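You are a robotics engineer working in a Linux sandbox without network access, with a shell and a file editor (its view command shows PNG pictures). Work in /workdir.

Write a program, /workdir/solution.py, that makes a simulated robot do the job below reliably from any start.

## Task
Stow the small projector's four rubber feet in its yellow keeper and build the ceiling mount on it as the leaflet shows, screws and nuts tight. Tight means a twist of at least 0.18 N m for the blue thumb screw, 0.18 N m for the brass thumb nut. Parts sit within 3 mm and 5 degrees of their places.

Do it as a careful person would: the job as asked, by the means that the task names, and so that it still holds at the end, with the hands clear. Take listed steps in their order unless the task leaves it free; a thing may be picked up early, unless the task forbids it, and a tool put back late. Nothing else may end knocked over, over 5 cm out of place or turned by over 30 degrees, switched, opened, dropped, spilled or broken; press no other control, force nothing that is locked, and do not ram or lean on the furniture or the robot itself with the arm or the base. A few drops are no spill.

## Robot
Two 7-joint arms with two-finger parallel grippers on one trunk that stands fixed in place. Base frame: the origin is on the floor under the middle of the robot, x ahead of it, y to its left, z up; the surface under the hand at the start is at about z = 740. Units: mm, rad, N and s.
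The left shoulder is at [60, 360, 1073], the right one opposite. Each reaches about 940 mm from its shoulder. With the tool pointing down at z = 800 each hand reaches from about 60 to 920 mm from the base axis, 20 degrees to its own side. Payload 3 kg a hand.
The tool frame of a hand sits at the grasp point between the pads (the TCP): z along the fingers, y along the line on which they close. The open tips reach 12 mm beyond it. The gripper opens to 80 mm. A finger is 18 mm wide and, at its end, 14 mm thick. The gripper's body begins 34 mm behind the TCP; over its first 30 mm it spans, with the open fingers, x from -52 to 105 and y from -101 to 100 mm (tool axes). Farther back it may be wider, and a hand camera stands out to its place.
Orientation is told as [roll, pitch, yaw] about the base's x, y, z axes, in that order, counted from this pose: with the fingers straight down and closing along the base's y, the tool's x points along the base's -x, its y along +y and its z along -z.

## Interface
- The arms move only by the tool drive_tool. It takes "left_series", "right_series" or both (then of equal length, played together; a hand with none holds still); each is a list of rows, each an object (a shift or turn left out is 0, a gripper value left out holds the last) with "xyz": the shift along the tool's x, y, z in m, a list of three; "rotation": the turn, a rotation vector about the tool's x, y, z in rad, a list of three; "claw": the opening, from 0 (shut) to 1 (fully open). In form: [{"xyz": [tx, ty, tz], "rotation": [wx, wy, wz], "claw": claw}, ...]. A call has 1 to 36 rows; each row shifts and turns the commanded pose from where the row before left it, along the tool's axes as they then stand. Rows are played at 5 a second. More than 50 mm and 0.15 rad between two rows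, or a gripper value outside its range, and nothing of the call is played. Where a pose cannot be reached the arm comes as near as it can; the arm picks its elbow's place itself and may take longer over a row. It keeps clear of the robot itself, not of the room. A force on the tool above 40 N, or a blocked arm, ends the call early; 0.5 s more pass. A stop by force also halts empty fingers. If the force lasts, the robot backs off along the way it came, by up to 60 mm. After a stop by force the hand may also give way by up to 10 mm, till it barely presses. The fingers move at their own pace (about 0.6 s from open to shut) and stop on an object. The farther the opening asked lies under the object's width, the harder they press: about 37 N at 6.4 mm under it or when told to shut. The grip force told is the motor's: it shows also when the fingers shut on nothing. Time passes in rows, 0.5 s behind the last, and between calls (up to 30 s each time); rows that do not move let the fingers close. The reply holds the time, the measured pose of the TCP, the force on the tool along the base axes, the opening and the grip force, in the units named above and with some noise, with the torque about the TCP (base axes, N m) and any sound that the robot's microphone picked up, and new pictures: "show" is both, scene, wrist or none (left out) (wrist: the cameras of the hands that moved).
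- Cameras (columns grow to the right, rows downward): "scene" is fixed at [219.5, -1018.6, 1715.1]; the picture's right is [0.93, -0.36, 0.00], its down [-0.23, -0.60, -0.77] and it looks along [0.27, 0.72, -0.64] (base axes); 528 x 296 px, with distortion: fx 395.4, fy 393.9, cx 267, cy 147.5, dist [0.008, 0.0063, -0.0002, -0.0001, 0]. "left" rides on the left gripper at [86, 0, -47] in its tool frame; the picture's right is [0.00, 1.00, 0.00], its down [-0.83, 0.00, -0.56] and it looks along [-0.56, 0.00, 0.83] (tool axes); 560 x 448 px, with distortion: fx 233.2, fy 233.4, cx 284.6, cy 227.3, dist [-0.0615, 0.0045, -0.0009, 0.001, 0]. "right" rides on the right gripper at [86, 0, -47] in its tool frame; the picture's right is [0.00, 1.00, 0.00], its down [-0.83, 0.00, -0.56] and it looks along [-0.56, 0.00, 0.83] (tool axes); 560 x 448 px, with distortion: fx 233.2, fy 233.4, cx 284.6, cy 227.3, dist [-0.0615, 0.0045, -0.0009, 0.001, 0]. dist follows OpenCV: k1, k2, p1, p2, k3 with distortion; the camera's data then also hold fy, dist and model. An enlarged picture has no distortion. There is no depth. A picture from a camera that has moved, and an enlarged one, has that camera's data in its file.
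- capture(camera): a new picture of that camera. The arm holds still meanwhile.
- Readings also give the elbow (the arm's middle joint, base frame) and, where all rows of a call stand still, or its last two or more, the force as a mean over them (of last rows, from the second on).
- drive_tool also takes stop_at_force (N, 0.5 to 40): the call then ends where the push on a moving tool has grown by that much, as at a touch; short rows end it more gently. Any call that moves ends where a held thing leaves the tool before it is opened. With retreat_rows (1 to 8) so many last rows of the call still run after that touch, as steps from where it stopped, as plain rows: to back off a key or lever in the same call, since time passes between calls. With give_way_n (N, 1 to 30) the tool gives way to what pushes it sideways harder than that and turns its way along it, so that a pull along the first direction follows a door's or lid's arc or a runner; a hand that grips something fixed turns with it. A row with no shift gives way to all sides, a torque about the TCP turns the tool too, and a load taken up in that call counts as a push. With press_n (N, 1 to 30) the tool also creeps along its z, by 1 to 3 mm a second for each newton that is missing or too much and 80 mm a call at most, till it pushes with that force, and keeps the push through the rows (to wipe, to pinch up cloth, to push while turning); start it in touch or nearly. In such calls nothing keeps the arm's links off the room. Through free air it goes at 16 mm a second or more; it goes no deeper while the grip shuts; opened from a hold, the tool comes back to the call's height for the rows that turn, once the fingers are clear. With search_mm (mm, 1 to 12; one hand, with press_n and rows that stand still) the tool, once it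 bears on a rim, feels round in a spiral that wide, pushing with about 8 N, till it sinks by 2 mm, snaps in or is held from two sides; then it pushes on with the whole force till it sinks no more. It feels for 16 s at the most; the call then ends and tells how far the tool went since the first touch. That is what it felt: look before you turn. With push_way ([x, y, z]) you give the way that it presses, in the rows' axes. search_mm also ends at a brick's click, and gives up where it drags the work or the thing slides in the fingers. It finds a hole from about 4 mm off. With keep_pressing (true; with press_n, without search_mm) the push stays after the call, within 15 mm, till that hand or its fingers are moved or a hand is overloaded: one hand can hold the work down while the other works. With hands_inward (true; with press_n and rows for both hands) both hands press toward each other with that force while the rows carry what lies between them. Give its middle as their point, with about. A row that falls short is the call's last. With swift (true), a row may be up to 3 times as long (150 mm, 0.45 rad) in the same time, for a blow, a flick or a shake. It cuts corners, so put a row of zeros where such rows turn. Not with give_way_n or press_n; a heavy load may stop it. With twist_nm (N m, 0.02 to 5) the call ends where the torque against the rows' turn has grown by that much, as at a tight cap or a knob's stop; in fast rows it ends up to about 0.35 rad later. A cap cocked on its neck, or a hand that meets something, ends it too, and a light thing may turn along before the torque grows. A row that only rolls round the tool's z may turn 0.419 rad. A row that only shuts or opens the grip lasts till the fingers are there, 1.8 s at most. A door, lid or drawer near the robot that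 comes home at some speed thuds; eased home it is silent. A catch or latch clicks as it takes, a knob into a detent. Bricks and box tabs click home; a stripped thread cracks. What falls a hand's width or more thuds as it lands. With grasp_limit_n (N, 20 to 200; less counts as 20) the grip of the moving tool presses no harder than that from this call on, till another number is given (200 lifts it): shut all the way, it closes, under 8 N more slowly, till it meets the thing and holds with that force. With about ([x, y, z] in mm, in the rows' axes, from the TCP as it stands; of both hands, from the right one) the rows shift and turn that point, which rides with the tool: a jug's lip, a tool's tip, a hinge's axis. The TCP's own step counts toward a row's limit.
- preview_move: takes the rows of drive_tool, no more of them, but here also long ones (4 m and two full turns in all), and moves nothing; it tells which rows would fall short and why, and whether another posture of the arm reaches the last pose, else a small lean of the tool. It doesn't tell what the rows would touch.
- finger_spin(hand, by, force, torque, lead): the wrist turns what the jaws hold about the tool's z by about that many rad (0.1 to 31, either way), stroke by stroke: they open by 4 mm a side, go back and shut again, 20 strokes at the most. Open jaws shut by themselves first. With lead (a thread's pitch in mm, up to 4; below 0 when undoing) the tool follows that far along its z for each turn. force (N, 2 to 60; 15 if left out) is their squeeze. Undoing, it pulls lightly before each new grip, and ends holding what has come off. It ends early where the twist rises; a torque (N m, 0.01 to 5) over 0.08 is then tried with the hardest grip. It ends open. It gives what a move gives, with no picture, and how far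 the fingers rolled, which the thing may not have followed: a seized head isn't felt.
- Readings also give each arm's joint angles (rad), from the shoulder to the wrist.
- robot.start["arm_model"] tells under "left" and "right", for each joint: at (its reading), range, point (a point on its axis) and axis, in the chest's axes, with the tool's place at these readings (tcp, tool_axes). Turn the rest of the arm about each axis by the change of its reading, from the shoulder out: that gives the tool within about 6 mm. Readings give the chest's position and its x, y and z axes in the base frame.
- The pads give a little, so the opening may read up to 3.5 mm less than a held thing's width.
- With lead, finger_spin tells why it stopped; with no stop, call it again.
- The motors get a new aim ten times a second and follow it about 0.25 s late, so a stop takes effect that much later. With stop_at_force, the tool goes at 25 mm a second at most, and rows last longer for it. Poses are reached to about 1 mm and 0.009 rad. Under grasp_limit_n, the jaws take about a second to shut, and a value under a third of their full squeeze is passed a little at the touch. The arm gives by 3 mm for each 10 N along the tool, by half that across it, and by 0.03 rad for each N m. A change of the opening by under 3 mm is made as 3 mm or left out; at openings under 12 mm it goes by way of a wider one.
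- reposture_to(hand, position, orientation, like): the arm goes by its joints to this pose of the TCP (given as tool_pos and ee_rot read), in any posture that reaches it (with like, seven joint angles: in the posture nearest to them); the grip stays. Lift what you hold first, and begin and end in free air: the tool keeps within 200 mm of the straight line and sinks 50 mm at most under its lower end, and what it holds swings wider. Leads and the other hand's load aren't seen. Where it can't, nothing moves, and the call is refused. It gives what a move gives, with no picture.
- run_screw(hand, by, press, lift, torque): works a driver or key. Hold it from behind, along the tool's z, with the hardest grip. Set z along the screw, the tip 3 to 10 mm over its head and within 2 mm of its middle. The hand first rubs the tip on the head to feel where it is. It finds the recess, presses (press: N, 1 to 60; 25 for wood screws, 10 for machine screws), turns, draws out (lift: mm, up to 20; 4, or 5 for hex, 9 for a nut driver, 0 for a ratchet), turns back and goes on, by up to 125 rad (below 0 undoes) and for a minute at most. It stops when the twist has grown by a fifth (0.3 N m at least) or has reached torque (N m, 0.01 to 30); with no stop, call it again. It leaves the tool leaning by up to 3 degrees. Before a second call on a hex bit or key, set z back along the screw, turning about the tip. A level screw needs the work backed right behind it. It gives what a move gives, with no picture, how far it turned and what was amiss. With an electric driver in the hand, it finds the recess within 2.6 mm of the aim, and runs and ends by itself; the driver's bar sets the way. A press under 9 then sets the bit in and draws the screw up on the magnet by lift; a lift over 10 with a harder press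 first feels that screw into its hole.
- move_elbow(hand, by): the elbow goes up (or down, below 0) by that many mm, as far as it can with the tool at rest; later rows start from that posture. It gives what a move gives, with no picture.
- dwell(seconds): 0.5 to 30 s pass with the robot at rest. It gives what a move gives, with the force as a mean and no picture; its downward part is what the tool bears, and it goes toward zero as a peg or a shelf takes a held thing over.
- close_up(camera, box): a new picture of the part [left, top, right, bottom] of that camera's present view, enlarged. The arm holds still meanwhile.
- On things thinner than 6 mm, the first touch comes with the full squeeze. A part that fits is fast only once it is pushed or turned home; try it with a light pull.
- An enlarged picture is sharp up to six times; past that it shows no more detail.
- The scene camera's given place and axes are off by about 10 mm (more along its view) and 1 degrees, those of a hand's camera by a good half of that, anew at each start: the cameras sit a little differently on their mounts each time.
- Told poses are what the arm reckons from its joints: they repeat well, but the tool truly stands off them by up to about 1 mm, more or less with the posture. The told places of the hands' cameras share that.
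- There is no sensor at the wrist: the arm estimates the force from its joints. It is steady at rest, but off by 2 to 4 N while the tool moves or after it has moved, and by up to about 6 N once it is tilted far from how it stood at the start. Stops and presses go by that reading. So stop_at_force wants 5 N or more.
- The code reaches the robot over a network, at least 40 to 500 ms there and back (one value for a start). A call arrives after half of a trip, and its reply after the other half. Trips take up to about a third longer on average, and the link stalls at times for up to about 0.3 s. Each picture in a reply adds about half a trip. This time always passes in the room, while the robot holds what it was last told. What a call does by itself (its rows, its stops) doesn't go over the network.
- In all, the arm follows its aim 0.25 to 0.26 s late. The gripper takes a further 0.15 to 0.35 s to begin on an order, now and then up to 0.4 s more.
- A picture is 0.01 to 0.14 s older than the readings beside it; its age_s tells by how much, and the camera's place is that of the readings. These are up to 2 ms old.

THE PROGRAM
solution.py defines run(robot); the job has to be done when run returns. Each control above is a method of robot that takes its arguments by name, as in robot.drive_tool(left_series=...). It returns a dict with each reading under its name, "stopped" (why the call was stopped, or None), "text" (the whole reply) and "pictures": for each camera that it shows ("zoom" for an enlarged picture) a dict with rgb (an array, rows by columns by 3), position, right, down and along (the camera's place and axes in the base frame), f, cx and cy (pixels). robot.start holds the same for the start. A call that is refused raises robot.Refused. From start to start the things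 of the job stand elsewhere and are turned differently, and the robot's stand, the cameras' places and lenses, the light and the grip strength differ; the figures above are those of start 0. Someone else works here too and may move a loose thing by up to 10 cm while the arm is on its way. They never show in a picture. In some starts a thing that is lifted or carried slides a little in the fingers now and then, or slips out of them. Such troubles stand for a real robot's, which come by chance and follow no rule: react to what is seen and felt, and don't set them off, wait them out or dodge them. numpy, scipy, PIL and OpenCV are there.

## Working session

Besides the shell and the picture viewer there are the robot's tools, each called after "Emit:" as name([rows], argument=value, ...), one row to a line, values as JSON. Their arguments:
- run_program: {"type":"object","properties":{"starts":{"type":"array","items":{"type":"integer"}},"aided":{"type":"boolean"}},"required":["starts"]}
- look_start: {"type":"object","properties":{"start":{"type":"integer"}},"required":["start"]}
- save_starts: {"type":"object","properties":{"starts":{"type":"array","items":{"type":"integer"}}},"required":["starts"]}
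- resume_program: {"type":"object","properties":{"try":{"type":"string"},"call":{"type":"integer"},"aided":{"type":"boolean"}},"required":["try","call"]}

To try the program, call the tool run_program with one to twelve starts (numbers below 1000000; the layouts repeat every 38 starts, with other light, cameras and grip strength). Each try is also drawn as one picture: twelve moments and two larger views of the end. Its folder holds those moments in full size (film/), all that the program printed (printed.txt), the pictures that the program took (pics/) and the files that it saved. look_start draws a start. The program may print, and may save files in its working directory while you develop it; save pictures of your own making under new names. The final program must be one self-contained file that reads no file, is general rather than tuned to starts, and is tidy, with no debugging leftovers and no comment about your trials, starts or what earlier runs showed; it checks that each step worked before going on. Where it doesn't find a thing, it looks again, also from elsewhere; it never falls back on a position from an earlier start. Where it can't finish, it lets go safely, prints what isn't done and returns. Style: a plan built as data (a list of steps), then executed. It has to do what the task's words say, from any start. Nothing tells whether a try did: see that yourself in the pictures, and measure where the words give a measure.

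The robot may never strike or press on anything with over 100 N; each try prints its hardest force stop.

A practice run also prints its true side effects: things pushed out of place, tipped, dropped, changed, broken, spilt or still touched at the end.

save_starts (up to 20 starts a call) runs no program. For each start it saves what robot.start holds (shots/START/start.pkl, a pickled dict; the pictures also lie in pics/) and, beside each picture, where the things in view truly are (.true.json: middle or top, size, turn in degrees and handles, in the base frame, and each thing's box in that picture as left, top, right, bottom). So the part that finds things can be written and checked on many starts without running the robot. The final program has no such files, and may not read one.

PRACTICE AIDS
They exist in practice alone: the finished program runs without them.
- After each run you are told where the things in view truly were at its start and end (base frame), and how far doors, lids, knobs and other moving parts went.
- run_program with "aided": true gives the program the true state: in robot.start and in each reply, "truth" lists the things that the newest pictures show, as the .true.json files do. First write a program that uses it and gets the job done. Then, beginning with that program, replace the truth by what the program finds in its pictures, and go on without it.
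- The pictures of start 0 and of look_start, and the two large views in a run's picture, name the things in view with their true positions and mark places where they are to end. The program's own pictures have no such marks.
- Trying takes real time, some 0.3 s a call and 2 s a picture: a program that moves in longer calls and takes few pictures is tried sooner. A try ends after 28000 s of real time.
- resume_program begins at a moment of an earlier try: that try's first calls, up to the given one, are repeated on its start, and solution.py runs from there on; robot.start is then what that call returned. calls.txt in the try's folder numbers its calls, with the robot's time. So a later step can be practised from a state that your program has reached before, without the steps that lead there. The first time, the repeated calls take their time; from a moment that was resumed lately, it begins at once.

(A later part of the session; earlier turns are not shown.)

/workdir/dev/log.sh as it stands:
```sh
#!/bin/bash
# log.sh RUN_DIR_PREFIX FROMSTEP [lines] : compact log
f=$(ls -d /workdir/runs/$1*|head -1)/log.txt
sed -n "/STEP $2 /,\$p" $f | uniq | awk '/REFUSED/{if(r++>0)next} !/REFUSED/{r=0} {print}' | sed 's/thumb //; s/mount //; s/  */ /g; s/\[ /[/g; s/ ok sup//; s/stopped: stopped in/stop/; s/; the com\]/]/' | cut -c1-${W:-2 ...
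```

Emit:
run_program(starts=[5,13,31,32])

```text
start 5: the program ran to its end; ended at 1948 s after 1509 calls; force stops 0; side effects: none; picture: runs/040_start5/film.png
truly, at the start (base frame, mm): small projector middle [672.0, 145.0, 787.0], turned 2.0 degrees; rubber foot middle [575.0, 81.0, 838.0], turned 2.0 degrees; rubber foot middle [569.0, 225.0, 838.0], turned 2.0 degrees; rubber foot middle [774.0, 88.0, 838.0], turned 2.0 degrees; rubber foot middle [769.0, 232.0, 838.0], turned 2.0 degrees; white spacer middle [464.0, 148.0, 749.0], turned 35.0 degrees; white spacer middle [788.0, -54.0, 749.0], turned 14.0 degrees; white spacer middle [522.0, -24.0, 749.0], turned 71.0 degrees; white spacer middle [535.0, -250.0, 749.0], turned -3.0 degrees; mount arm middle [653.0, 491.0, 757.0], turned 23.0 degrees; mount arm middle [608.0, 345.0, 764.0], turned -90.0 degrees; mount disc middle [838.0, -214.0, 764.0], turned -60.0 degrees; drop post middle [843.0, 395.0, 792.0], turned -92.0 degrees; red locking pin middle [601.0, -187.0, 764.0], turned -90.0 degrees; blue thumb screw middle [851.0, 213.0, 753.0], turned -162.0 degrees; blue thumb screw middle [857.0, 23.0, 753.0], turned -140.0 degrees
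truly, at the end (base frame, mm): small projector middle [615.0, 150.0, 787.0], turned 2.0 degrees; rubber foot middle [635.0, 79.0, 831.0], turned 47.0 degrees; rubber foot middle [599.0, 78.0, 831.0], turned 16.0 degrees; rubber foot middle [671.0, 80.0, 831.0], turned 17.0 degrees; rubber foot middle [563.0, 76.0, 831.0], turned 16.0 degrees; white spacer middle [513.0, 229.0, 838.0], turned -52.0 degrees; white spacer middle [517.0, 86.0, 838.0], turned 47.0 degrees; white spacer middle [717.0, 92.0, 838.0], turned -79.0 degrees; white spacer middle [712.0, 236.0, 838.0], turned 51.0 degrees; mount arm middle [537.0, 158.0, 846.0], turned -179.0 degrees; mount arm middle [693.0, 163.0, 846.0], turned 2.0 degrees; mount disc middle [614.0, 160.0, 872.0], turned 2.0 degrees; drop post middle [614.0, 161.0, 895.0], turned 2.0 degrees; red locking pin middle [614.0, 149.0, 878.0], turned 1.0 degrees; blue thumb screw middle [717.0, 92.0, 846.0], turned -108.0 degrees; blue thumb screw middle [712.0, 236.0, 846.0], turned 33.0 degrees
DONE t 1948 cpu 121 | pull | pull (2 events)

start 13: the program ran to its end; ended at 2401 s after 1404 calls; force stops 0; side effects: none; picture: runs/040_start13/film.png
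truly, at the start (base frame, mm): small projector middle [677.0, 127.0, 787.0], turned -88.0 degrees; rubber foot middle [613.0, 225.0, 838.0], turned -88.0 degrees; rubber foot middle [757.0, 229.0, 838.0], turned -88.0 degrees; rubber foot middle [618.0, 25.0, 838.0], turned -88.0 degrees; rubber foot middle [762.0, 29.0, 838.0], turned -88.0 degrees; white spacer middle [504.0, -4.0, 749.0], turned 92.0 degrees; white spacer middle [454.0, -221.0, 749.0], turned -31.0 degrees; white spacer middle [603.0, -17.0, 748.0], turned -173.0 degrees; white spacer middle [619.0, -269.0, 749.0], turned 90.0 degrees; mount arm middle [700.0, 477.0, 753.0], turned -40.0 degrees; mount arm middle [519.0, 367.0, 762.0], turned -133.0 degrees; mount disc middle [820.0, -120.0, 764.0], turned -90.0 degrees; drop post middle [908.0, 454.0, 784.0], turned -159.0 degrees; red locking pin middle [601.0, -187.0, 764.0], turned -90.0 degrees; blue thumb screw middle [666.0, -276.0, 753.0], turned 136.0 degrees; blue thumb screw middle [882.0, 97.0, 753.0], turned 108.0 degrees
truly, at the end (base frame, mm): small projector middle [620.0, 127.0, 787.0], turned -99.0 degrees; rubber foot middle [559.0, 192.0, 831.0], turned -84.0 degrees; rubber foot middle [552.0, 157.0, 831.0], turned -85.0 degrees; rubber foot middle [547.0, 122.0, 831.0], turned -54.0 degrees; rubber foot middle [540.0, 86.0, 831.0], turned -69.0 degrees; white spacer middle [718.0, 213.0, 838.0], turned 168.0 degrees; white spacer middle [543.0, 39.0, 838.0], turned -10.0 degrees; white spacer middle [576.0, 236.0, 838.0], turned -62.0 degrees; white spacer middle [685.0, 15.0, 838.0], turned 111.0 degrees; mount arm middle [618.0, 48.0, 846.0], turned -100.0 degrees; mount arm middle [644.0, 203.0, 846.0], turned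 81.0 degrees; mount disc middle [631.0, 126.0, 872.0], turned -100.0 degrees; drop post middle [631.0, 125.0, 895.0], turned 80.0 degrees; red locking pin middle [620.0, 128.0, 878.0], turned -101.0 degrees; blue thumb screw middle [543.0, 39.0, 846.0], turned -89.0 degrees; blue thumb screw middle [685.0, 15.0, 846.0], turned -10.0 degrees
DONE t 2401 cpu 139 | pull | pull | 13:right arm finds no clear path (3 events)

start 31: the program ran to its end; ended at 2230 s after 1406 calls; force stops 0; side effects: none; picture: runs/040_start31/film.png
truly, at the start (base frame, mm): small projector middle [687.0, -22.0, 787.0], turned -87.0 degrees; rubber foot middle [620.0, 75.0, 838.0], turned -87.0 degrees; rubber foot middle [764.0, 83.0, 838.0], turned -87.0 degrees; rubber foot middle [631.0, -125.0, 838.0], turned -87.0 degrees; rubber foot middle [774.0, -117.0, 838.0], turned -87.0 degrees; white spacer middle [533.0, 13.0, 749.0], turned -53.0 degrees; white spacer middle [807.0, -247.0, 749.0], turned 32.0 degrees; white spacer middle [501.0, -152.0, 749.0], turned -164.0 degrees; white spacer middle [730.0, -424.0, 749.0], turned -172.0 degrees; mount arm middle [599.0, 275.0, 764.0], turned 71.0 degrees; mount arm middle [552.0, 199.0, 762.0], turned -110.0 degrees; mount disc middle [925.0, -359.0, 764.0], turned 105.0 degrees; drop post middle [759.0, 174.0, 784.0], turned -87.0 degrees; red locking pin middle [601.0, -337.0, 764.0], turned -90.0 degrees; blue thumb screw middle [664.0, -441.0, 753.0], turned -50.0 degrees; blue thumb screw middle [770.0, -199.0, 753.0], turned -149.0 degrees
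truly, at the end (base frame, mm): small projector middle [675.0, -38.0, 787.0], turned -88.0 degrees; rubber foot middle [602.0, 14.0, 831.0], turned -59.0 degrees; rubber foot middle [606.0, -94.0, 831.0], turned -148.0 degrees; rubber foot middle [603.0, -22.0, 831.0], turned -104.0 degrees; rubber foot middle [605.0, -58.0, 831.0], turned -103.0 degrees; white spacer middle [755.0, 65.0, 838.0], turned -96.0 degrees; white spacer middle [617.0, -140.0, 838.0], turned 55.0 degrees; white spacer middle [611.0, 61.0, 838.0], turned -114.0 degrees; white spacer middle [760.0, -135.0, 838.0], turned -152.0 degrees; mount arm middle [684.0, 40.0, 846.0], turned 91.0 degrees; mount arm middle [687.0, -115.0, 846.0], turned -88.0 degrees; mount disc middle [685.0, -38.0, 872.0], turned 91.0 degrees; drop post middle [685.0, -38.0, 895.0], turned -89.0 degrees; red locking pin middle [675.0, -38.0, 878.0], turned -90.0 degrees; blue thumb screw middle [761.0, -136.0, 846.0], turned -122.0 degrees; blue thumb screw middle [755.0, 64.0, 846.0], turned 56.0 degrees
DONE t 2230 cpu 112 | pull | 20:no clear way in | 20:thumb screw is not seen where it should be (3 events)

start 32: the program ran to its end; ended at 2167 s after 1738 calls; force stops 1, the hardest at 40 N; side effects: none; picture: runs/040_start32/film.png
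truly, at the start (base frame, mm): small projector middle [736.0, 123.0, 787.0], turned -90.0 degrees; rubber foot middle [675.0, 223.0, 838.0], turned -90.0 degrees; rubber foot middle [819.0, 223.0, 838.0], turned -90.0 degrees; rubber foot middle [675.0, 23.0, 838.0], turned -90.0 degrees; rubber foot middle [819.0, 23.0, 838.0], turned -90.0 degrees; white spacer middle [574.0, 11.0, 749.0], turned 37.0 degrees; white spacer middle [567.0, -192.0, 749.0], turned -8.0 degrees; white spacer middle [485.0, -39.0, 749.0], turned 104.0 degrees; white spacer middle [683.0, -20.0, 748.0], turned 1.0 degrees; mount arm middle [679.0, 459.0, 763.0], turned -94.0 degrees; mount arm middle [688.0, 336.0, 762.0], turned -95.0 degrees; mount disc middle [870.0, -120.0, 764.0], turned -90.0 degrees; drop post middle [910.0, 79.0, 784.0], turned -99.0 degrees; red locking pin middle [651.0, -187.0, 764.0], turned -90.0 degrees; blue thumb screw middle [666.0, -297.0, 753.0], turned 105.0 degrees; blue thumb screw middle [798.0, -237.0, 753.0], turned 84.0 degrees
truly, at the end (base frame, mm): small projector middle [602.0, 101.0, 787.0], turned -82.0 degrees; rubber foot middle [524.0, 144.0, 831.0], turned -82.0 degrees; rubber foot middle [534.0, 73.0, 831.0], turned -82.0 degrees; rubber foot middle [529.0, 108.0, 831.0], turned -52.0 degrees; rubber foot middle [539.0, 37.0, 831.0], turned -82.0 degrees; white spacer middle [527.0, 191.0, 838.0], turned 107.0 degrees; white spacer middle [556.0, -7.0, 838.0], turned 20.0 degrees; white spacer middle [698.0, 14.0, 838.0], turned 164.0 degrees; mount arm middle [624.0, 26.0, 846.0], turned -82.0 degrees; mount arm middle [602.0, 180.0, 846.0], turned 98.0 degrees; mount disc middle [613.0, 102.0, 872.0], turned -82.0 degrees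; drop post middle [613.0, 102.0, 895.0], turned -82.0 degrees; red locking pin middle [603.0, 100.0, 878.0], turned -82.0 degrees; blue thumb screw middle [699.0, 14.0, 846.0], turned -155.0 degrees; blue thumb screw middle [527.0, 191.0, 846.0], turned -177.0 degrees; blue thumb screw middle [669.0, 212.0, 846.0], turned 38.0 degrees
DONE t 2167 cpu 226 | pull | 31:thumb nut could not be lifted | pull | pull | 34:drop post was not between jaws as planned (5 events)
```

```bash
cd /workdir; cp -r src bak/c11b; W=150 bash dev/log.sh 040_start32 31 24; grep -h "passed its limit" -B2 runs/040_start32/log.txt | cut -c1-130; echo; W=150 bash dev/log.sh 040_start31 20 30 | grep -v "fit#.*measure_proj"; for r in 040_start5 040_start13 040_start31 040_start32 039_start18 039_start19 039_start20; do echo $r $(grep -m1 "grip " runs/$r/log.txt); grep -h strokes runs/$r/log.txt | sed 's/\[.*//' | awk '{s=""; n=0; for(i=3;i<=NF;i++) if($i ~ /^\*/){n++; s=s" "$i}; print "  ",$2,n":",s}' | cut -c1-150; done
```

```text
STEP 31 place nut 2 on its stud
 sits False out -111.55 aside 365.27 angle 1.6
 transfer nut left [552. -137. 747.] -> [724. 186. 850.] final lean [1, 0] w 26.4 cpu 140
 fit#201 sight nut 0.73 n 165 d [-0.44 -1.28 0.41] rot 0.5
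 gap 26.3 grip 28.9
 [1189 drive_tool STOP: stopped in row 6 (left hand): the held thing left the tool; the commanded pose is now the measured one] [-0.7 0.2 1.1]
 SETBACK sb1 call 1190: the nut could not be lifted @ place>pick
 fit#202 look_about screw tray 0.92 n 730 d [0.54 -0.58 0.64] rot 0.0
 fit#203 look_about locking pin 0.71 n 1153 d [-0.23 -0.58 1.06] rot 1.4
 find#17 nut x1 4v 1s 0.83(552,-137,748 0°)
 sits False out -110.28 aside 365.53 angle 0.5
 transfer nut left [553. -137. 748.] -> [724. 186. 850.] final lean [0, 0] w 26.4 cpu 142
 fit#204 sight nut 0.77 n 165 d [-0.19 -0.6 -0.07] rot 0.4
 gap 25.7 grip 29.0
 fit#205 measure_hold nut 0.74 n 179 d [0. 0.01 0.06] rot 0.3
 fit#206 measure_projector projector 0.46/0.68 n 437 d [-0.7 -1.91 0.25] rot 0.5
 fit#207 measure_site arm 0.75 n 128 d [0.08 0.14 0.02] rot 0.1
 fit#208 measure_hold nut 0.75 n 179 d [-0.04 0.01 0.05] rot 0.3
 lowered touch [-0.11 0.94 0.61] [-0.4 0.5 -0.3]
 fit#209 measure_projector projector 0.67 n 414 d [0.32 0.43 -0.8 ] rot 0.0
 fit#210 measure_site arm 0.83 n 50 d [-0.2 -0.18 0.01] rot 0.0
 fit#211 measure_seated nut 0.73 n 165 d [-0.1 0.26 0.8 ] rot 0.5
 sits True out 6.80 aside 0.28 angle 0.5
== checkpoint step 32 call 1230 t 1482.2 cpu 144
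== checkpoint step 9 call 393 t 440.5 cpu 100
STEP 9 press rubber foot 4 in the keeper
   [397 drive_tool STOP: stopped in row 1 (left hand): the force on the tool passed its limit at 40 N (the readings are from after

STEP 20 place screw 4 in its socket
 sits False out -94.02 aside 265.72 angle 90.1
 transfer screw right [771. -200. 752.] -> [396. 392. 752.] STOP lean [11, 11] w 4.5 SPARE cpu 81
 fit#126 sight screw 0.73 n 266 d [0.01 0.13 1.29] rot 0.9
 gap 3.6 grip 32.9
 fit#127 measure_hold screw 0.69/0.65 n 100 d [2.19 -1.97 -6.21] rot 30.2
 SETBACK sb1 call 532: no clear way in @ place>outlook
 transfer screw right [773. -202. 777.] -> [395. -375. 758.] STOP lean [11, 48] w 4.5 SPARE cpu 85
 fit#128 measure_hold screw 0.51/0.69 n 91 d [6.71 0.55 1.82] rot 29.8
 lowered touch [-0.44 -1.05 6.26] [1.7 3.1 -3.3]
 fit#129 sight screw 0.31/0.79 n 266 d [2.6 0.31 -3.1 ] rot 0.4
 sits False out -82.79 aside 568.18 angle 179.8
 transfer screw right [397. -376. 763.] -> [396. 91. 759.] STOP lean [44, 20] w 25.8 cpu 87
 fit#130 sight screw 0.72 n 281 d [-1.55 0.52 -0.09] rot 0.4
 gap 23.8 grip 33.0
 fit#131 measure_hold screw 0.77 n 263 d [-0.66 -0.01 -0.75] rot 0.4
 fit#132 measure_hold screw 0.81 n 264 d [0.15 0.13 -0.04] rot 1.0
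 lowered touch [0.57 -0.04 1.18] [0.3 0.3 1. ]
 fit#133 sight screw UNCLEAR sup 0.20/0.50 n 281 d [-11.25 -19.98 -2.21] rot 3.6
 SETBACK sb2 call 557: the screw is not seen where it should be @ place>put_down>sight
 fit#134 look_about arm tray 0.78 n 511 d [-0.02 0.12 -0.42] rot 0.2
 find#12 screw x1 4v 1s 0.75(389,80,748 70°)
 sits False out -97.54 aside 366.04 angle 70.3
 transfer screw right [390. 80. 748.] -> [755. 65. 848.] final lean [40, 30] w 25.8 cpu 89
 fit#135 sight screw 0.81 n 235 d [0.5 -0.13 0.43] rot 0.8
 gap 24.4 grip 32.9
 fit#136 measure_hold screw 0.76 n 235 d [0. -0.27 0.88] rot 1.1
 fit#138 measure_site spacer UNCLEAR sup 0.92 n 14 d [-0.21 0.14 0. ] rot 0.0
 fit#139 measure_hold screw 0.76 n 235 d [-0.27 -0.42 0.07] rot 0.5
040_start5 gap 14.4 grip 36.2
   23 7:  *8/-6 *11/4 *8/4 *4/7 *37/15 *33/-1 *33/30
   24 7:  *4/19 *10/-9 *6/1 *28/14 *21/2 *21/-7 *24/17
   23 7:  *8/30 *8/-6 *7/13 *10/9 *25/9 *30/3 *39/17
   25 13:  *15/13 *10/11 *15/11 *11/9 *16/9 *10/9 *7/8 *14/11 *39/6 *28/14 *29/33 *31/6 *37/-2
   33 7:  *19/19 *14/22 *18/28 *16/5 *25/22 *27/22 *33/16
   33 8:  *9/28 *15/4 *9/10 *12/-5 *13/0 *34/24 *37/0 *40/1
040_start13 gap 14.4 grip 38.5
   23 7:  *5/5 *13/0 *14/7 *0/3 *12/3 *29/3 *24/0
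   23 5:  *5/1 *3/-6 *25/0 *24/4 *26/9
   23 5:  *3/-5 *0/5 *30/-3 *30/11 *35/2
   23 3:  *19/6 *34/0 *27/0
   33 5:  *-2/2 *0/0 *12/-4 *17/0 *17/-2
   33 5:  *-1/-1 *-1/-9 *13/3 *16/-6 *23/2
040_start31 gap 14.9 grip 33.0
   23 9:  *-4/-5 *0/-6 *0/-15 *2/-7 *-8/-10 *-6/-1 *22/1 *13/4 *22/-9
   23 5:  *0/-16 *-2/-14 *18/-2 *19/13 *16/-1
   26 6:  *20/8 *12/-9 *16/-6 *13/-11 *6/-14 *10/-13
   23 4:  *3/7 *20/13 *23/-2 *23/11
   35 6:  *4/15 *19/1 *21/0 *19/-1 *18/-1 *21/1
   33 5:  *8/13 *5/3 *17/1 *22/-1 *21/8
040_start32 gap 25.5 grip 29.0
   23 5:  *6/5 *9/4 *36/10 *33/1 *34/13
   23 5:  *11/4 *10/7 *37/8 *41/13 *40/2
   23 3:  *42/0 *55/8 *41/7
   23 5:  *6/6 *11/6 *33/1 *36/5 *35/7
   33 5:  *4/11 *9/6 *21/12 *27/4 *23/12
   38 11:  *3/0 *0/3 *6/20 *21/-5 *9/7 *12/6 *15/5 *17/0 *16/-6 *15/0 *21/5
039_start18 gap 25.6 grip 23.7
   23 4:  *-1/1 *23/0 *27/-5 *29/8
   23 8:  *-6/-16 *-3/-24 *-13/-15 *-6/-8 *-7/-5 *9/-9 *17/-16 *12/-19
   22 7:  *-11/-11 *-8/1 *-16/-11 *-9/-21 *-4/-15 *9/-16 *14/-10
   23 6:  *-10/-11 *-4/-1 *-4/-11 *10/-6 *11/-8 *9/-18
   33 3:  *10/-22 *12/2 *4/-24
   35 8:  *-12/0 *-21/-12 *-14/-18 *0/-12 *-3/-8 *1/-16 *2/-17 *5/8
039_start19 gap 14.4 grip 44.2
   23 6:  *-11/-17 *-15/-7 *-16/-19 *8/-8 *20/-16 *18/-25
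   22 5:  *-17/-8 *-17/-22 *-6/-8 *8/-15 *18/-18
   23 4:  *-19/-17 *9/-15 *17/-18 *22/-6
   23 3:  *17/-15 *9/-9 *12/-7
   33 5:  *-2/0 *0/-3 *29/1 *33/-2 *33/-6
   33 6:  *1/-3 *2/6 *3/-1 *37/-5 *28/1 *35/7
039_start20 gap 14.7 grip 36.0
   22 3:  *5/-4 *25/-13 *16/-5
   23 4:  *-10/-14 *17/-6 *20/0 *17/-2
   23 6:  *0/-14 *-6/0 *-9/-7 *16/-12 *18/-8 *16/-15
   23 5:  *-5/1 *-7/-9 *15/9 *10/-12 *12/-9
   33 3:  *5/1 *11/-8 *13/-9
   40 13:  *-5/-14 *-3/-7 *-1/-3 *7/-2 *8/-15 *10/-16 *3/-5 *7/-9 *4/-7 *4/-6 *9/-13 *4/-3 *7/-5
```

Emit:
run_program(starts=[23,25,26,27,28,29,30,33])

```text
start 23: the program ran to its end; ended at 2486 s after 1594 calls; force stops 0; side effects: none; picture: runs/041_start23/film.png
truly, at the start (base frame, mm): small projector middle [497.0, 110.0, 787.0], turned -4.0 degrees; rubber foot middle [393.0, 56.0, 838.0], turned -4.0 degrees; rubber foot middle [403.0, 199.0, 838.0], turned -4.0 degrees; rubber foot middle [592.0, 42.0, 838.0], turned -4.0 degrees; rubber foot middle [602.0, 186.0, 838.0], turned -4.0 degrees; white spacer middle [795.0, -270.0, 749.0], turned -49.0 degrees; white spacer middle [601.0, -99.0, 757.0], turned -154.0 degrees; white spacer middle [665.0, -353.0, 749.0], turned 87.0 degrees; white spacer middle [716.0, -303.0, 749.0], turned -77.0 degrees; mount arm middle [618.0, 385.0, 764.0], turned 80.0 degrees; mount arm middle [605.0, 314.0, 764.0], turned -100.0 degrees; mount disc middle [775.0, -153.0, 764.0], turned -90.0 degrees; drop post middle [744.0, 146.0, 784.0], turned -167.0 degrees; red locking pin middle [551.0, -237.0, 764.0], turned -90.0 degrees; blue thumb screw middle [717.0, 39.0, 753.0], turned -35.0 degrees; blue thumb screw middle [666.0, -257.0, 760.0], turned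 -77.0 degrees
truly, at the end (base frame, mm): small projector middle [504.0, 112.0, 787.0], turned 0.0 degrees; rubber foot middle [522.0, 41.0, 831.0], turned 45.0 degrees; rubber foot middle [559.0, 41.0, 831.0], turned 14.0 degrees; rubber foot middle [486.0, 41.0, 831.0], turned 30.0 degrees; rubber foot middle [450.0, 40.0, 831.0], turned 16.0 degrees; white spacer middle [403.0, 194.0, 838.0], turned 22.0 degrees; white spacer middle [404.0, 50.0, 838.0], turned -159.0 degrees; white spacer middle [603.0, 196.0, 838.0], turned 135.0 degrees; white spacer middle [604.0, 52.0, 838.0], turned -20.0 degrees; mount arm middle [581.0, 123.0, 846.0], turned 1.0 degrees; mount arm middle [426.0, 122.0, 846.0], turned -180.0 degrees; mount disc middle [502.0, 121.0, 872.0], turned 0.0 degrees; drop post middle [474.0, 122.0, 883.0], turned -180.0 degrees; red locking pin middle [380.0, 466.0, 749.0], turned -90.0 degrees; blue thumb screw middle [403.0, 194.0, 846.0], turned 29.0 degrees; blue thumb screw middle [404.0, 50.0, 846.0], turned -93.0 degrees
ENOUGH at 35 t 2486 cpu 125 | 21:mount arm does not lie flat on its spacer | 35:projector is not seen where it should be | 35:locking pin did not go in | 35:locking pin is not seen where it should be | 35:locking pin is not seen where it should be | 35:locking pin is not seen where it should be | 35:locking pin did not go in (7 events)

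start 25: the program ran to its end; ended at 2272 s after 1721 calls; force stops 0; side effects: cm screw on the floor; picture: runs/041_start25/film.png
truly, at the start (base frame, mm): small projector middle [662.0, 17.0, 787.0], turned -6.0 degrees; rubber foot middle [556.0, -34.0, 838.0], turned -6.0 degrees; rubber foot middle [571.0, 109.0, 838.0], turned -6.0 degrees; rubber foot middle [755.0, -54.0, 838.0], turned -6.0 degrees; rubber foot middle [770.0, 89.0, 838.0], turned -6.0 degrees; white spacer middle [865.0, 36.0, 749.0], turned -104.0 degrees; white spacer middle [491.0, -245.0, 749.0], turned -73.0 degrees; white spacer middle [859.0, -327.0, 749.0], turned 62.0 degrees; white spacer middle [461.0, -298.0, 749.0], turned 127.0 degrees; mount arm middle [551.0, 397.0, 752.0], turned 50.0 degrees; mount arm middle [635.0, 220.0, 764.0], turned -83.0 degrees; mount disc middle [825.0, -217.0, 764.0], turned -89.0 degrees; drop post middle [937.0, 341.0, 784.0], turned -90.0 degrees; red locking pin middle [614.0, -281.0, 764.0], turned -93.0 degrees; blue thumb screw middle [699.0, -381.0, 753.0], turned -109.0 degrees; blue thumb screw middle [837.0, -23.0, 753.0], turned 71.0 degrees
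truly, at the end (base frame, mm): small projector middle [617.0, 27.0, 787.0], turned -1.0 degrees; rubber foot middle [562.0, -43.0, 831.0], turned -45.0 degrees; rubber foot middle [598.0, -45.0, 831.0], turned 31.0 degrees; rubber foot middle [634.0, -44.0, 831.0], turned -33.0 degrees; rubber foot middle [670.0, -45.0, 831.0], turned 13.0 degrees; white spacer middle [325.0, 116.0, 748.0], turned -122.0 degrees; white spacer middle [718.0, 109.0, 838.0], turned -32.0 degrees; white spacer middle [518.0, 111.0, 838.0], turned 116.0 degrees; white spacer middle [717.0, -36.0, 838.0], turned 139.0 degrees; mount arm middle [514.0, 67.0, 828.0], turned 130.0 degrees; mount arm middle [695.0, 37.0, 846.0], turned -1.0 degrees; mount disc middle [825.0, -217.0, 764.0], turned -89.0 degrees; drop post middle [937.0, 341.0, 784.0], turned -90.0 degrees; red locking pin middle [614.0, -281.0, 764.0], turned -93.0 degrees; blue thumb screw middle [716.0, -35.0, 849.0], turned -54.0 degrees; blue thumb screw middle [718.0, 109.0, 849.0], turned 31.0 degrees
ENOUGH at 20 t 2272 cpu 436 | pull | pull | 19:thumb screw is not seen where it should be | 20:thumb screw cannot be got at | 20:no thumb screw is to be found | 20:no thumb screw is to be found (6 events)

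start 26: the program ran to its end; ended at 2266 s after 1420 calls; force stops 0; side effects: none; picture: runs/041_start26/film.png
truly, at the start (base frame, mm): small projector middle [693.0, 97.0, 787.0], turned -92.0 degrees; rubber foot middle [635.0, 199.0, 838.0], turned -92.0 degrees; rubber foot middle [779.0, 193.0, 838.0], turned -92.0 degrees; rubber foot middle [628.0, -1.0, 838.0], turned -92.0 degrees; rubber foot middle [771.0, -7.0, 838.0], turned -92.0 degrees; white spacer middle [672.0, -310.0, 749.0], turned -38.0 degrees; white spacer middle [529.0, -3.0, 749.0], turned -142.0 degrees; white spacer middle [825.0, -125.0, 749.0], turned -82.0 degrees; white spacer middle [549.0, -328.0, 749.0], turned 104.0 degrees; mount arm middle [666.0, 410.0, 764.0], turned 75.0 degrees; mount arm middle [647.0, 340.0, 764.0], turned -105.0 degrees; mount disc middle [826.0, -258.0, 764.0], turned 3.0 degrees; drop post middle [888.0, 381.0, 784.0], turned 168.0 degrees; red locking pin middle [601.0, -237.0, 764.0], turned -90.0 degrees; blue thumb screw middle [532.0, 53.0, 753.0], turned 13.0 degrees; blue thumb screw middle [613.0, -292.0, 753.0], turned 35.0 degrees
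truly, at the end (base frame, mm): small projector middle [608.0, 145.0, 787.0], turned -88.0 degrees; rubber foot middle [534.0, 197.0, 831.0], turned -73.0 degrees; rubber foot middle [535.0, 161.0, 831.0], turned -73.0 degrees; rubber foot middle [537.0, 124.0, 831.0], turned -58.0 degrees; rubber foot middle [539.0, 89.0, 831.0], turned -133.0 degrees; white spacer middle [694.0, 48.0, 838.0], turned 1.0 degrees; white spacer middle [544.0, 243.0, 838.0], turned 174.0 degrees; white spacer middle [688.0, 247.0, 838.0], turned -2.0 degrees; white spacer middle [550.0, 43.0, 838.0], turned 152.0 degrees; mount arm middle [617.0, 223.0, 846.0], turned 92.0 degrees; mount arm middle [621.0, 68.0, 846.0], turned -88.0 degrees; mount disc middle [618.0, 145.0, 872.0], turned 92.0 degrees; drop post middle [619.0, 146.0, 895.0], turned 92.0 degrees; red locking pin middle [607.0, 144.0, 878.0], turned -87.0 degrees; blue thumb screw middle [694.0, 48.0, 846.0], turned 18.0 degrees; blue thumb screw middle [687.0, 248.0, 846.0], turned 1.0 degrees
DONE t 2266 cpu 138 | pull | pull | pull | 19:thumb screw is not seen where it should be (4 events)

start 27: the program ran to its end; ended at 641 s after 485 calls; force stops 0; side effects: none; picture: runs/041_start27/film.png
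truly, at the start (base frame, mm): small projector middle [687.0, 69.0, 787.0], turned -2.0 degrees; rubber foot middle [585.0, 10.0, 838.0], turned -2.0 degrees; rubber foot middle [589.0, 154.0, 838.0], turned -2.0 degrees; rubber foot middle [785.0, 5.0, 838.0], turned -2.0 degrees; rubber foot middle [789.0, 149.0, 838.0], turned -2.0 degrees; white spacer middle [482.0, 46.0, 749.0], turned 80.0 degrees; white spacer middle [516.0, -80.0, 749.0], turned 41.0 degrees; white spacer middle [525.0, 100.0, 749.0], turned -94.0 degrees; white spacer middle [636.0, -206.0, 757.0], turned 179.0 degrees; mount arm middle [666.0, 428.0, 752.0], turned -114.0 degrees; mount arm middle [545.0, 289.0, 764.0], turned -109.0 degrees; mount disc middle [819.0, -198.0, 764.0], turned -86.0 degrees; drop post middle [862.0, 200.0, 784.0], turned -89.0 degrees; red locking pin middle [603.0, -234.0, 764.0], turned -90.0 degrees; blue thumb screw middle [860.0, 94.0, 753.0], turned -120.0 degrees; blue thumb screw middle [624.0, -113.0, 761.0], turned -14.0 degrees
truly, at the end (base frame, mm): small projector middle [656.0, 95.0, 787.0], turned 0.0 degrees; rubber foot middle [674.0, 24.0, 831.0], turned 30.0 degrees; rubber foot middle [638.0, 24.0, 831.0], turned 14.0 degrees; rubber foot middle [710.0, 23.0, 831.0], turned 30.0 degrees; rubber foot middle [602.0, 24.0, 830.0], turned 15.0 degrees; white spacer middle [482.0, 46.0, 749.0], turned 80.0 degrees; white spacer middle [516.0, -80.0, 749.0], turned 41.0 degrees; white spacer middle [440.0, -285.0, 749.0], turned 131.0 degrees; white spacer middle [636.0, -206.0, 757.0], turned 179.0 degrees; mount arm middle [666.0, 428.0, 752.0], turned -114.0 degrees; mount arm middle [545.0, 289.0, 764.0], turned -109.0 degrees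; mount disc middle [819.0, -198.0, 764.0], turned -86.0 degrees; drop post middle [862.0, 200.0, 784.0], turned -89.0 degrees; red locking pin middle [603.0, -234.0, 764.0], turned -90.0 degrees; blue thumb screw middle [860.0, 94.0, 753.0], turned -120.0 degrees; blue thumb screw middle [624.0, -113.0, 761.0], turned -14.0 degrees
ENOUGH at 9 t 641 cpu 103 | pull (1 events)

start 28: the program ran to its end; ended at 1889 s after 1343 calls; force stops 0; side effects: none; picture: runs/041_start28/film.png
truly, at the start (base frame, mm): small projector middle [689.0, 30.0, 787.0], turned -90.0 degrees; rubber foot middle [628.0, 130.0, 838.0], turned -90.0 degrees; rubber foot middle [772.0, 130.0, 838.0], turned -90.0 degrees; rubber foot middle [628.0, -70.0, 838.0], turned -90.0 degrees; rubber foot middle [772.0, -70.0, 838.0], turned -90.0 degrees; white spacer middle [518.0, -249.0, 749.0], turned 27.0 degrees; white spacer middle [640.0, -405.0, 749.0], turned 117.0 degrees; white spacer middle [520.0, -201.0, 749.0], turned 124.0 degrees; white spacer middle [759.0, -370.0, 749.0], turned -43.0 degrees; mount arm middle [523.0, 338.0, 761.0], turned -65.0 degrees; mount arm middle [621.0, 251.0, 764.0], turned -83.0 degrees; mount disc middle [808.0, -244.0, 764.0], turned -86.0 degrees; drop post middle [922.0, 309.0, 784.0], turned 160.0 degrees; red locking pin middle [601.0, -287.0, 764.0], turned -90.0 degrees; blue thumb screw middle [838.0, -28.0, 753.0], turned -178.0 degrees; blue thumb screw middle [529.0, -75.0, 753.0], turned 147.0 degrees
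truly, at the end (base frame, mm): small projector middle [665.0, 55.0, 787.0], turned -102.0 degrees; rubber foot middle [606.0, 123.0, 831.0], turned -73.0 degrees; rubber foot middle [599.0, 88.0, 831.0], turned -87.0 degrees; rubber foot middle [592.0, 52.0, 831.0], turned -131.0 degrees; rubber foot middle [584.0, 17.0, 831.0], turned -117.0 degrees; white spacer middle [766.0, 136.0, 838.0], turned 76.0 degrees; white spacer middle [726.0, -60.0, 838.0], turned 168.0 degrees; white spacer middle [625.0, 165.0, 838.0], turned 170.0 degrees; white spacer middle [585.0, -30.0, 838.0], turned -44.0 degrees; mount arm middle [691.0, 129.0, 846.0], turned 79.0 degrees; mount arm middle [661.0, -23.0, 846.0], turned -102.0 degrees; mount disc middle [677.0, 54.0, 872.0], turned -102.0 degrees; drop post middle [677.0, 54.0, 895.0], turned 78.0 degrees; red locking pin middle [666.0, 56.0, 878.0], turned -101.0 degrees; blue thumb screw middle [725.0, -60.0, 846.0], turned -175.0 degrees; blue thumb screw middle [767.0, 136.0, 846.0], turned 154.0 degrees
DONE t 1889 cpu 118 | pull | 20:thumb screw is not seen where it should be (2 events)

start 29: the program ran to its end; ended at 2158 s after 1389 calls; force stops 0; side effects: none; picture: runs/041_start29/film.png
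truly, at the start (base frame, mm): small projector middle [600.0, 138.0, 787.0], turned -95.0 degrees; rubber foot middle [547.0, 242.0, 838.0], turned -95.0 degrees; rubber foot middle [691.0, 231.0, 838.0], turned -95.0 degrees; rubber foot middle [531.0, 43.0, 838.0], turned -95.0 degrees; rubber foot middle [675.0, 31.0, 838.0], turned -95.0 degrees; white spacer middle [585.0, -66.0, 757.0], turned -90.0 degrees; white spacer middle [441.0, -259.0, 749.0], turned -53.0 degrees; white spacer middle [543.0, -264.0, 749.0], turned -48.0 degrees; white spacer middle [659.0, -27.0, 749.0], turned -80.0 degrees; mount arm middle [598.0, 483.0, 752.0], turned 88.0 degrees; mount arm middle [590.0, 341.0, 764.0], turned -92.0 degrees; mount disc middle [772.0, -106.0, 764.0], turned -88.0 degrees; drop post middle [804.0, 117.0, 784.0], turned 130.0 degrees; red locking pin middle [551.0, -187.0, 764.0], turned -90.0 degrees; blue thumb screw middle [538.0, -92.0, 761.0], turned 24.0 degrees; blue thumb screw middle [461.0, -116.0, 753.0], turned -64.0 degrees
truly, at the end (base frame, mm): small projector middle [599.0, 138.0, 787.0], turned -95.0 degrees; rubber foot middle [529.0, 163.0, 831.0], turned -80.0 degrees; rubber foot middle [532.0, 199.0, 831.0], turned -96.0 degrees; rubber foot middle [523.0, 91.0, 831.0], turned -65.0 degrees; rubber foot middle [526.0, 127.0, 831.0], turned -65.0 degrees; white spacer middle [529.0, 45.0, 838.0], turned -81.0 degrees; white spacer middle [546.0, 243.0, 838.0], turned 0.0 degrees; white spacer middle [673.0, 31.0, 838.0], turned -44.0 degrees; mount arm middle [617.0, 216.0, 846.0], turned 85.0 degrees; mount arm middle [603.0, 60.0, 846.0], turned -96.0 degrees; mount disc middle [611.0, 136.0, 872.0], turned -95.0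 degrees; drop post middle [611.0, 136.0, 895.0], turned 85.0 degrees; red locking pin middle [600.0, 138.0, 878.0], turned -95.0 degrees; blue thumb screw middle [547.0, 243.0, 846.0], turned -15.0 degrees; blue thumb screw middle [529.0, 44.0, 846.0], turned -131.0 degrees; blue thumb screw middle [690.0, 231.0, 846.0], turned 26.0 degrees
DONE t 2158 cpu 108 | 31:thumb nut could not be lifted (1 events)

start 30: the program ran to its end; ended at 2285 s after 1338 calls; force stops 1, the hardest at 40 N; side effects: none; picture: runs/041_start30/film.png
truly, at the start (base frame, mm): small projector middle [624.0, -23.0, 787.0], turned -84.0 degrees; rubber foot middle [552.0, 70.0, 838.0], turned -84.0 degrees; rubber foot middle [695.0, 86.0, 838.0], turned -84.0 degrees; rubber foot middle [574.0, -129.0, 838.0], turned -84.0 degrees; rubber foot middle [717.0, -113.0, 838.0], turned -84.0 degrees; white spacer middle [657.0, -210.0, 757.0], turned 176.0 degrees; white spacer middle [559.0, -244.0, 757.0], turned 152.0 degrees; white spacer middle [398.0, -408.0, 749.0], turned -8.0 degrees; white spacer middle [628.0, -265.0, 757.0], turned 144.0 degrees; mount arm middle [578.0, 342.0, 752.0], turned -108.0 degrees; mount arm middle [539.0, 202.0, 764.0], turned -76.0 degrees; mount disc middle [770.0, -270.0, 764.0], turned -90.0 degrees; drop post middle [739.0, 369.0, 784.0], turned 56.0 degrees; red locking pin middle [564.0, -345.0, 764.0], turned -87.0 degrees; blue thumb screw middle [557.0, -439.0, 753.0], turned -140.0 degrees; blue thumb screw middle [745.0, -388.0, 753.0], turned 141.0 degrees
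truly, at the end (base frame, mm): small projector middle [609.0, -8.0, 787.0], turned -83.0 degrees; rubber foot middle [544.0, -71.0, 831.0], turned -128.0 degrees; rubber foot middle [540.0, -34.0, 831.0], turned -143.0 degrees; rubber foot middle [535.0, 1.0, 831.0], turned -113.0 degrees; rubber foot middle [532.0, 37.0, 831.0], turned -98.0 degrees; white spacer middle [536.0, 84.0, 838.0], turned -134.0 degrees; white spacer middle [703.0, -97.0, 838.0], turned 141.0 degrees; white spacer middle [561.0, -114.0, 838.0], turned -127.0 degrees; mount arm middle [610.0, 71.0, 846.0], turned 97.0 degrees; mount arm middle [629.0, -84.0, 846.0], turned -83.0 degrees; mount disc middle [620.0, -6.0, 872.0], turned -84.0 degrees; drop post middle [620.0, -7.0, 895.0], turned 96.0 degrees; red locking pin middle [609.0, -8.0, 878.0], turned -84.0 degrees; blue thumb screw middle [679.0, 101.0, 846.0], turned 100.0 degrees; blue thumb screw middle [536.0, 84.0, 846.0], turned 75.0 degrees; blue thumb screw middle [560.0, -114.0, 846.0], turned -96.0 degrees
DONE t 2285 cpu 108 | pull (1 events)

start 33: the program ran to its end; ended at 1770 s after 1142 calls; force stops 1, the hardest at 40 N; side effects: none; picture: runs/041_start33/film.png
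truly, at the start (base frame, mm): small projector middle [639.0, -20.0, 787.0], turned -90.0 degrees; rubber foot middle [578.0, 80.0, 838.0], turned -90.0 degrees; rubber foot middle [722.0, 80.0, 838.0], turned -90.0 degrees; rubber foot middle [578.0, -120.0, 838.0], turned -90.0 degrees; rubber foot middle [722.0, -120.0, 838.0], turned -90.0 degrees; white spacer middle [730.0, -239.0, 749.0], turned 148.0 degrees; white spacer middle [677.0, -308.0, 749.0], turned 94.0 degrees; white spacer middle [689.0, -391.0, 749.0], turned -35.0 degrees; white spacer middle [422.0, -34.0, 749.0], turned 128.0 degrees; mount arm middle [468.0, 318.0, 758.0], turned -65.0 degrees; mount arm middle [478.0, 185.0, 764.0], turned -102.0 degrees; mount disc middle [832.0, -348.0, 764.0], turned -92.0 degrees; drop post middle [832.0, 335.0, 784.0], turned 89.0 degrees; red locking pin middle [551.0, -337.0, 764.0], turned -90.0 degrees; blue thumb screw middle [670.0, -183.0, 753.0], turned 148.0 degrees; blue thumb screw middle [476.0, -92.0, 753.0], turned 83.0 degrees
truly, at the end (base frame, mm): small projector middle [670.0, 5.0, 787.0], turned -96.0 degrees; rubber foot middle [605.0, 67.0, 831.0], turned -67.0 degrees; rubber foot middle [593.0, -41.0, 831.0], turned -157.0 degrees; rubber foot middle [597.0, -5.0, 831.0], turned -126.0 degrees; rubber foot middle [600.0, 31.0, 831.0], turned -111.0 degrees; white spacer middle [598.0, -87.0, 838.0], turned 174.0 degrees; white spacer middle [764.0, 98.0, 839.0], turned -28.0 degrees; white spacer middle [741.0, -103.0, 838.0], turned 8.0 degrees; white spacer middle [619.0, 111.0, 838.0], turned -174.0 degrees; mount arm middle [695.0, 113.0, 837.0], turned 110.0 degrees; mount arm middle [672.0, -73.0, 846.0], turned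 -96.0 degrees; mount disc middle [832.0, -348.0, 764.0], turned -92.0 degrees; drop post middle [876.0, 293.0, 760.0], turned 30.0 degrees; red locking pin middle [551.0, -337.0, 764.0], turned -90.0 degrees; blue thumb screw middle [598.0, -88.0, 849.0], turned 16.0 degrees; blue thumb screw middle [620.0, 111.0, 849.0], turned 52.0 degrees
ENOUGH at 20 t 1770 cpu 297 | pull | pull | 16:mount arm could not be lifted | 20:thumb screw is not seen where it should be | 20:no thumb screw is to be found (5 events)
```

```bash
cd /workdir; W=150 bash dev/log.sh 041_start27 9 14; echo; W=170 bash dev/log.sh 041_start25 19 32; echo; W=170 bash dev/log.sh 041_start33 20 30
```

```text
STEP 9 press rubber foot 4 in the keeper
 fit#41 measure_projector projector 0.71 n 591 d [-0.11 0.02 -0.08] rot 0.0
 fit#42 measure_seated rubber foot 0.91 n 57 d [-0.29 0.71 -1.85] rot 0.2
 sits True out 1.15 aside 0.77 angle 0.2
 fit#43 measure_projector projector 0.75 n 585 d [-0.12 0.24 -0.23] rot 0.0
 fit#44 measure_seated rubber foot 0.90 n 57 d [-0.25 0.8 -2.08] rot 0.3
 sits True out 0.92 aside 0.83 angle 0.3
 fit#45 measure_projector projector 0.76 n 584 d [0.14 -0.05 0.24] rot 0.0
 fit#46 measure_seated rubber foot 0.91 n 57 d [-0.19 0.78 -1.89] rot 0.3
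 sits True out 1.11 aside 0.80 angle 0.3
 fit#47 measure_projector projector 0.76 n 581 d [-0.25 -0.18 -0.18] rot 0.0
 fit#48 measure_seated rubber foot 0.91 n 57 d [-0.2 0.81 -2. ] rot 0.3
 sits True out 1.00 aside 0.84 angle 0.3
 fit#49 measure_projector projector 0.76 n 587 d [-0.06 0.29 0.06] rot 0.0

STEP 19 place screw 3 in its socket
 sits False out -94.07 aside 194.27 angle 89.3
 transfer screw right [519. -228. 752.] -> [518. -34. 848.] final lean [29, 60] w 25.8 cpu 100
 fit#142 sight screw 0.74 n 249 d [-0.57 0.69 0.54] rot 0.9
 gap 24.4 grip 29.7
 fit#143 measure_hold screw 0.74 n 237 d [0.02 -0.06 -0.37] rot 0.0
 fit#144 measure_projector projector 0.55/0.69 n 490 d [-0.32 0.9 0.65] rot 0.1
 fit#145 measure_site spacer 0.93 n 35 d [-0.14 0.08 0. ] rot 0.0
 fit#146 measure_hold screw 0.78 n 237 d [-0.05 0.14 0.01] rot 0.4
 lowered NO TOUCH [0.11 0.28 -2.97] [-0.8 -0.6 -2.5]
 fit#147 check_projector projector 0.75 n 471 d [-0.72 1.47 -0.02] rot 0.0
 fit#148 measure_projector projector 0.42 n 509 d [0.04 -0.1 -1.14] rot 0.1
 fit#149 measure_site spacer FAIL sup 0.24 n 45 d [0.55 0.24 -0. ] rot 0.0
 fit#150 measure_seated screw UNCLEAR sup 0.27/0.32 n 186 d [0.55 0.18 2.27] rot 1.3
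 SETBACK sb1 call 645: the screw is not seen where it should be @ place>install>measure_seated
 fit#151 locate_projector projector 0.56 n 1072 d [0.67 -2.18 -0.11] rot 0.0
 projector moved by 2.3
 fit#152 look_about screw tray 0.82 n 561 d [0.99 0.78 0.05] rot 0.0
 find#12 screw x1 4v 0s 
 find#13 screw x1 60v 9s 0.46(967,-25,887 113°) 0.39(627,546,764 19°)
 find#14 screw x1 4v 7s 0.44(617,542,762 92°) 0.42(609,604,763 95°)
 find#15 screw x1 4v 7s 0.26(743,574,736 50°) 0.24(743,516,739 78°)
 find#16 screw x1 60v 10s 0.36(943,-94,843 62°) 0.34(643,550,768 85°)
 find#17 screw x1 2v 7s 0.54(968,-68,813 131°) 0.44(984,-115,872 79°)
 find#18 screw x1 4v 7s 0.43(613,547,760 82°) 0.41(635,594,762 91°)
 find#19 screw x1 4v 2s 0.39(636,563,760 84°)
 sits False out -88.26 aside 265.76 angle 89.2
 transfer screw right [699. -228. 757.] -> [427. -181. 752.] STOP lean [3, 0] w 41.3 cpu 157
 fit#153 sight screw 0.38/0.69 n 245 d [0.72 2.75 0.57] rot 0.7
 gap 40.8 grip 29.9
 fit#154 measure_hold screw 0.47/0.70 n 240 d [-0.29 -0.31 1.8 ] rot 0.5
 fit#155 measure_hold screw 0.86 n 238 d [-0.81 -1.23 0.73] rot 0.6

STEP 20 place screw 4 in its socket
 sits False out -86.51 aside 354.73 angle 89.9
 transfer screw right [634. -236. 759.] -> [337. 59. 752.] STOP lean [0, 0] w 41.3 cpu 122
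 fit#128 sight screw 0.43/0.74 n 235 d [-0.01 0.95 1.26] rot 1.1
 gap 40.8 grip 36.5
 fit#129 measure_hold screw 0.77 n 238 d [-0.43 -0.78 0.74] rot 0.4
 fit#130 measure_hold screw 0.80 n 238 d [-0.18 -0.13 0.04] rot 0.1
 lowered NO TOUCH [0.04 0.56 1.02] [-1.5 1.6 6.2]
 fit#131 sight screw 0.49/0.74 n 249 d [1.36 1.53 0.67] rot 0.2
 sits False out -91.46 aside 428.18 angle 90.3
 transfer screw left [336. 62. 754.] -> [763. 94. 848.] final lean [45, 44] w 25.8 cpu 123
 fit#132 sight screw 0.79 n 263 d [0.19 -0.57 -0.35] rot 1.0
 gap 24.0 grip 37.3
 fit#133 measure_hold screw 0.79 n 234 d [-0.38 0.41 -1.01] rot 0.9
 fit#134 measure_projector projector 0.75 n 544 d [-0.08 -0.01 -0.13] rot 0.2
 fit#135 measure_site spacer 0.94 n 84 d [0.02 -0.02 0.11] rot 0.0
 fit#136 measure_hold screw 0.75 n 248 d [0.04 -0.19 0.01] rot 0.0
 lowered NO TOUCH [-0.78 0.24 -1.51] [-0.7 1.5 2.6]
 fit#137 check_projector projector 0.68/0.69 n 458 d [-0.18 0.06 0.02] rot 0.0
 fit#138 measure_projector projector 0.55 n 469 d [-0.11 -0.53 0.1 ] rot 0.1
 fit#139 measure_site spacer UNCLEAR sup 0.45/0.47 n 34 d [0.03 0.02 -0. ] rot 0.0
 fit#140 measure_seated screw UNCLEAR sup 0.31/0.38 n 147 d [1.09 -0.37 0.86] rot 12.4
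 SETBACK sb2 call 635: the screw is not seen where it should be @ place>install>measure_seated
 fit#141 locate_projector projector 0.63 n 1007 d [-0.18 -0.05 -0.67] rot 0.1
 projector moved by 0.8
 fit#142 look_about post stand 0.64 n 994 d [0.47 0.48 -0.02] rot 0.2
 find#15 screw x1 4v 14s 0.53(881,26,798 109°) 0.49(758,162,823 68°)
 find#16 screw x1 4v 3s 0.42(931,-10,884 91°) 0.23(938,27,879 168°)
 find#17 screw x1 4v 6s 0.49(758,162,824 67°) 0.17(756,164,809 71°)
 fit#143 look_about post stand 0.75 n 1334 d [-0.3 0.27 0.25] rot 0.0
```

```bash
cd /workdir && W=190 bash dev/log.sh 041_start23 34 48
```

```text
STEP 34 place the drop post in the clevis
 sits False out -110.40 aside 251.57 angle 16.9
 transfer drop post left [744. 146. 784.] -> [494. 115. 850.] final lean [0, 0] w 50.0 cpu 96
 fit#211 sight drop post 0.97 n 214 d [-0.08 -0.38 0.47] rot 0.2
 gap 49.9 grip 23.2
 fit#212 measure_hold drop post 0.92 n 261 d [0.23 -0.08 0.06] rot 0.1
 fit#213 measure_projector projector 0.64 n 816 d [-0.59 -0.53 1.08] rot 0.2
 fit#214 measure_site disc 0.69 n 413 d [0.08 0.04 0.08] rot 0.1
 fit#215 measure_site disc 0.65 n 413 d [-0.26 -0. -0.02] rot 0.2
 fit#216 measure_hold drop post 0.83 n 261 d [-0.01 0.01 0.01] rot 0.1
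 lowered NO TOUCH [0.15 -0.03 0.42] [-0.7 1.4 1.1]
 fit#217 check_projector projector 0.60/0.72 n 168 d [0.66 0.08 -0.03] rot 0.1
 fit#218 measure_projector projector 0.63 n 297 d [-0.25 -0.38 -0.25] rot 0.0
 fit#219 measure_site disc 0.91 n 67 d [0.07 -0.08 0.01] rot 0.0
 fit#220 measure_site disc 0.82 n 64 d [-0.06 0.15 -0.01] rot 0.0
 fit#221 measure_seated drop post 0.89 n 214 d [-0.45 -0.03 0.37] rot 0.3
 sits True out 0.37 aside 0.45 angle 0.3
 fit#222 measure_seated drop post 0.89 n 214 d [-0.26 0.09 0.06] rot 0.1
== checkpoint step 35 call 1381 t 2095.0 cpu 97
STEP 35 place the locking pin through the post
 sits False out 336.64 aside 138.61 angle 86.9
 transfer locking pin left [551. -237. 764.] -> [493. 95. 878.] final lean [44, 44] w 16.0 cpu 97
 fit#223 sight locking pin 0.68 n 270 d [-1.09 -0.37 0.69] rot 1.3
 gap 16.3 grip 22.8
 fit#224 measure_hold locking pin 0.72 n 325 d [0.11 0.09 0.25] rot 0.7
 fit#225 measure_projector projector 0.68 n 561 d [-0.82 -0.01 0.59] rot 0.1
 fit#226 measure_site disc 0.83 n 196 d [0.06 -0.1 0.03] rot 0.0
 fit#227 measure_site disc 0.87 n 154 d [-0.02 -0.02 0.02] rot 0.0
 fit#228 measure_hold locking pin 0.64 n 324 d [0.03 0.07 0.49] rot 0.6
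 lowered NO TOUCH [0.37 0.05 -0.37] [-0.9 -1.6 1. ]
 fit#229 check_projector projector FAIL sup 0.26/0.29 n 45 d [1.01 0.26 -0.76] rot 0.0
 SETBACK sb2 call 1400: the projector is not seen where it should be @ place>install>check_projector
 fit#230 locate_projector projector 0.23/0.58 n 884 d [10.45 7.8 -0.83] rot 3.8
 projector moved by 22.0
 transfer locking pin left [363. 470. 1081.] -> [503. 103. 877.] final lean [0, 45] w 16.0 cpu 102
 fit#231 measure_projector projector 0.49 n 568 d [-0.78 -1.06 1.16] rot 0.0
 fit#232 measure_site disc 0.64 n 192 d [-0.05 -0.27 0.09] rot 0.0
 fit#233 measure_site disc 0.54 n 156 d [-0.01 -0.12 0.09] rot 0.0
 fit#234 measure_hold locking pin FAIL sup 0.18/0.27 n 306 d [-0.46 -2.36 11.24] rot 30.0
 lowered touch [0.3 -48.2 1.05] [-0.3 -0.5 2.7]
 TEXT[1424] left joints allow a turn about the tool's z of: [3.316, -2.618] | the left tool went since the first touch: [0.0, 45.0, -0.6]
 SETBACK sb3 call 1425: the locking pin did not go in @ place>install
 transfer locking pin left [503. 54. 873.] -> [502. 102. 879.] final lean [36, 45] w 16.0 cpu 103
 fit#235 measure_projector projector 0.49 n 567 d [-0.7 0.1 0.01] rot 0.2
 fit#236 measure_site disc 0.63 n 193 d [0.06 -0.12 0.04] rot 0.0
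 fit#237 measure_site disc 0.55 n 157 d [-0.06 -0.1 0.04] rot 0.1
 fit#238 measure_hold locking pin FAIL sup 0.16/0.22 n 299 d [-0.42 -2.03 -6.59] rot 17.7
 [1433 drive_tool STOP: stopped in row 25 (left hand): the held thing left the tool; the commanded pose is now the measured one] [-0.4 1.4 2.5]
```

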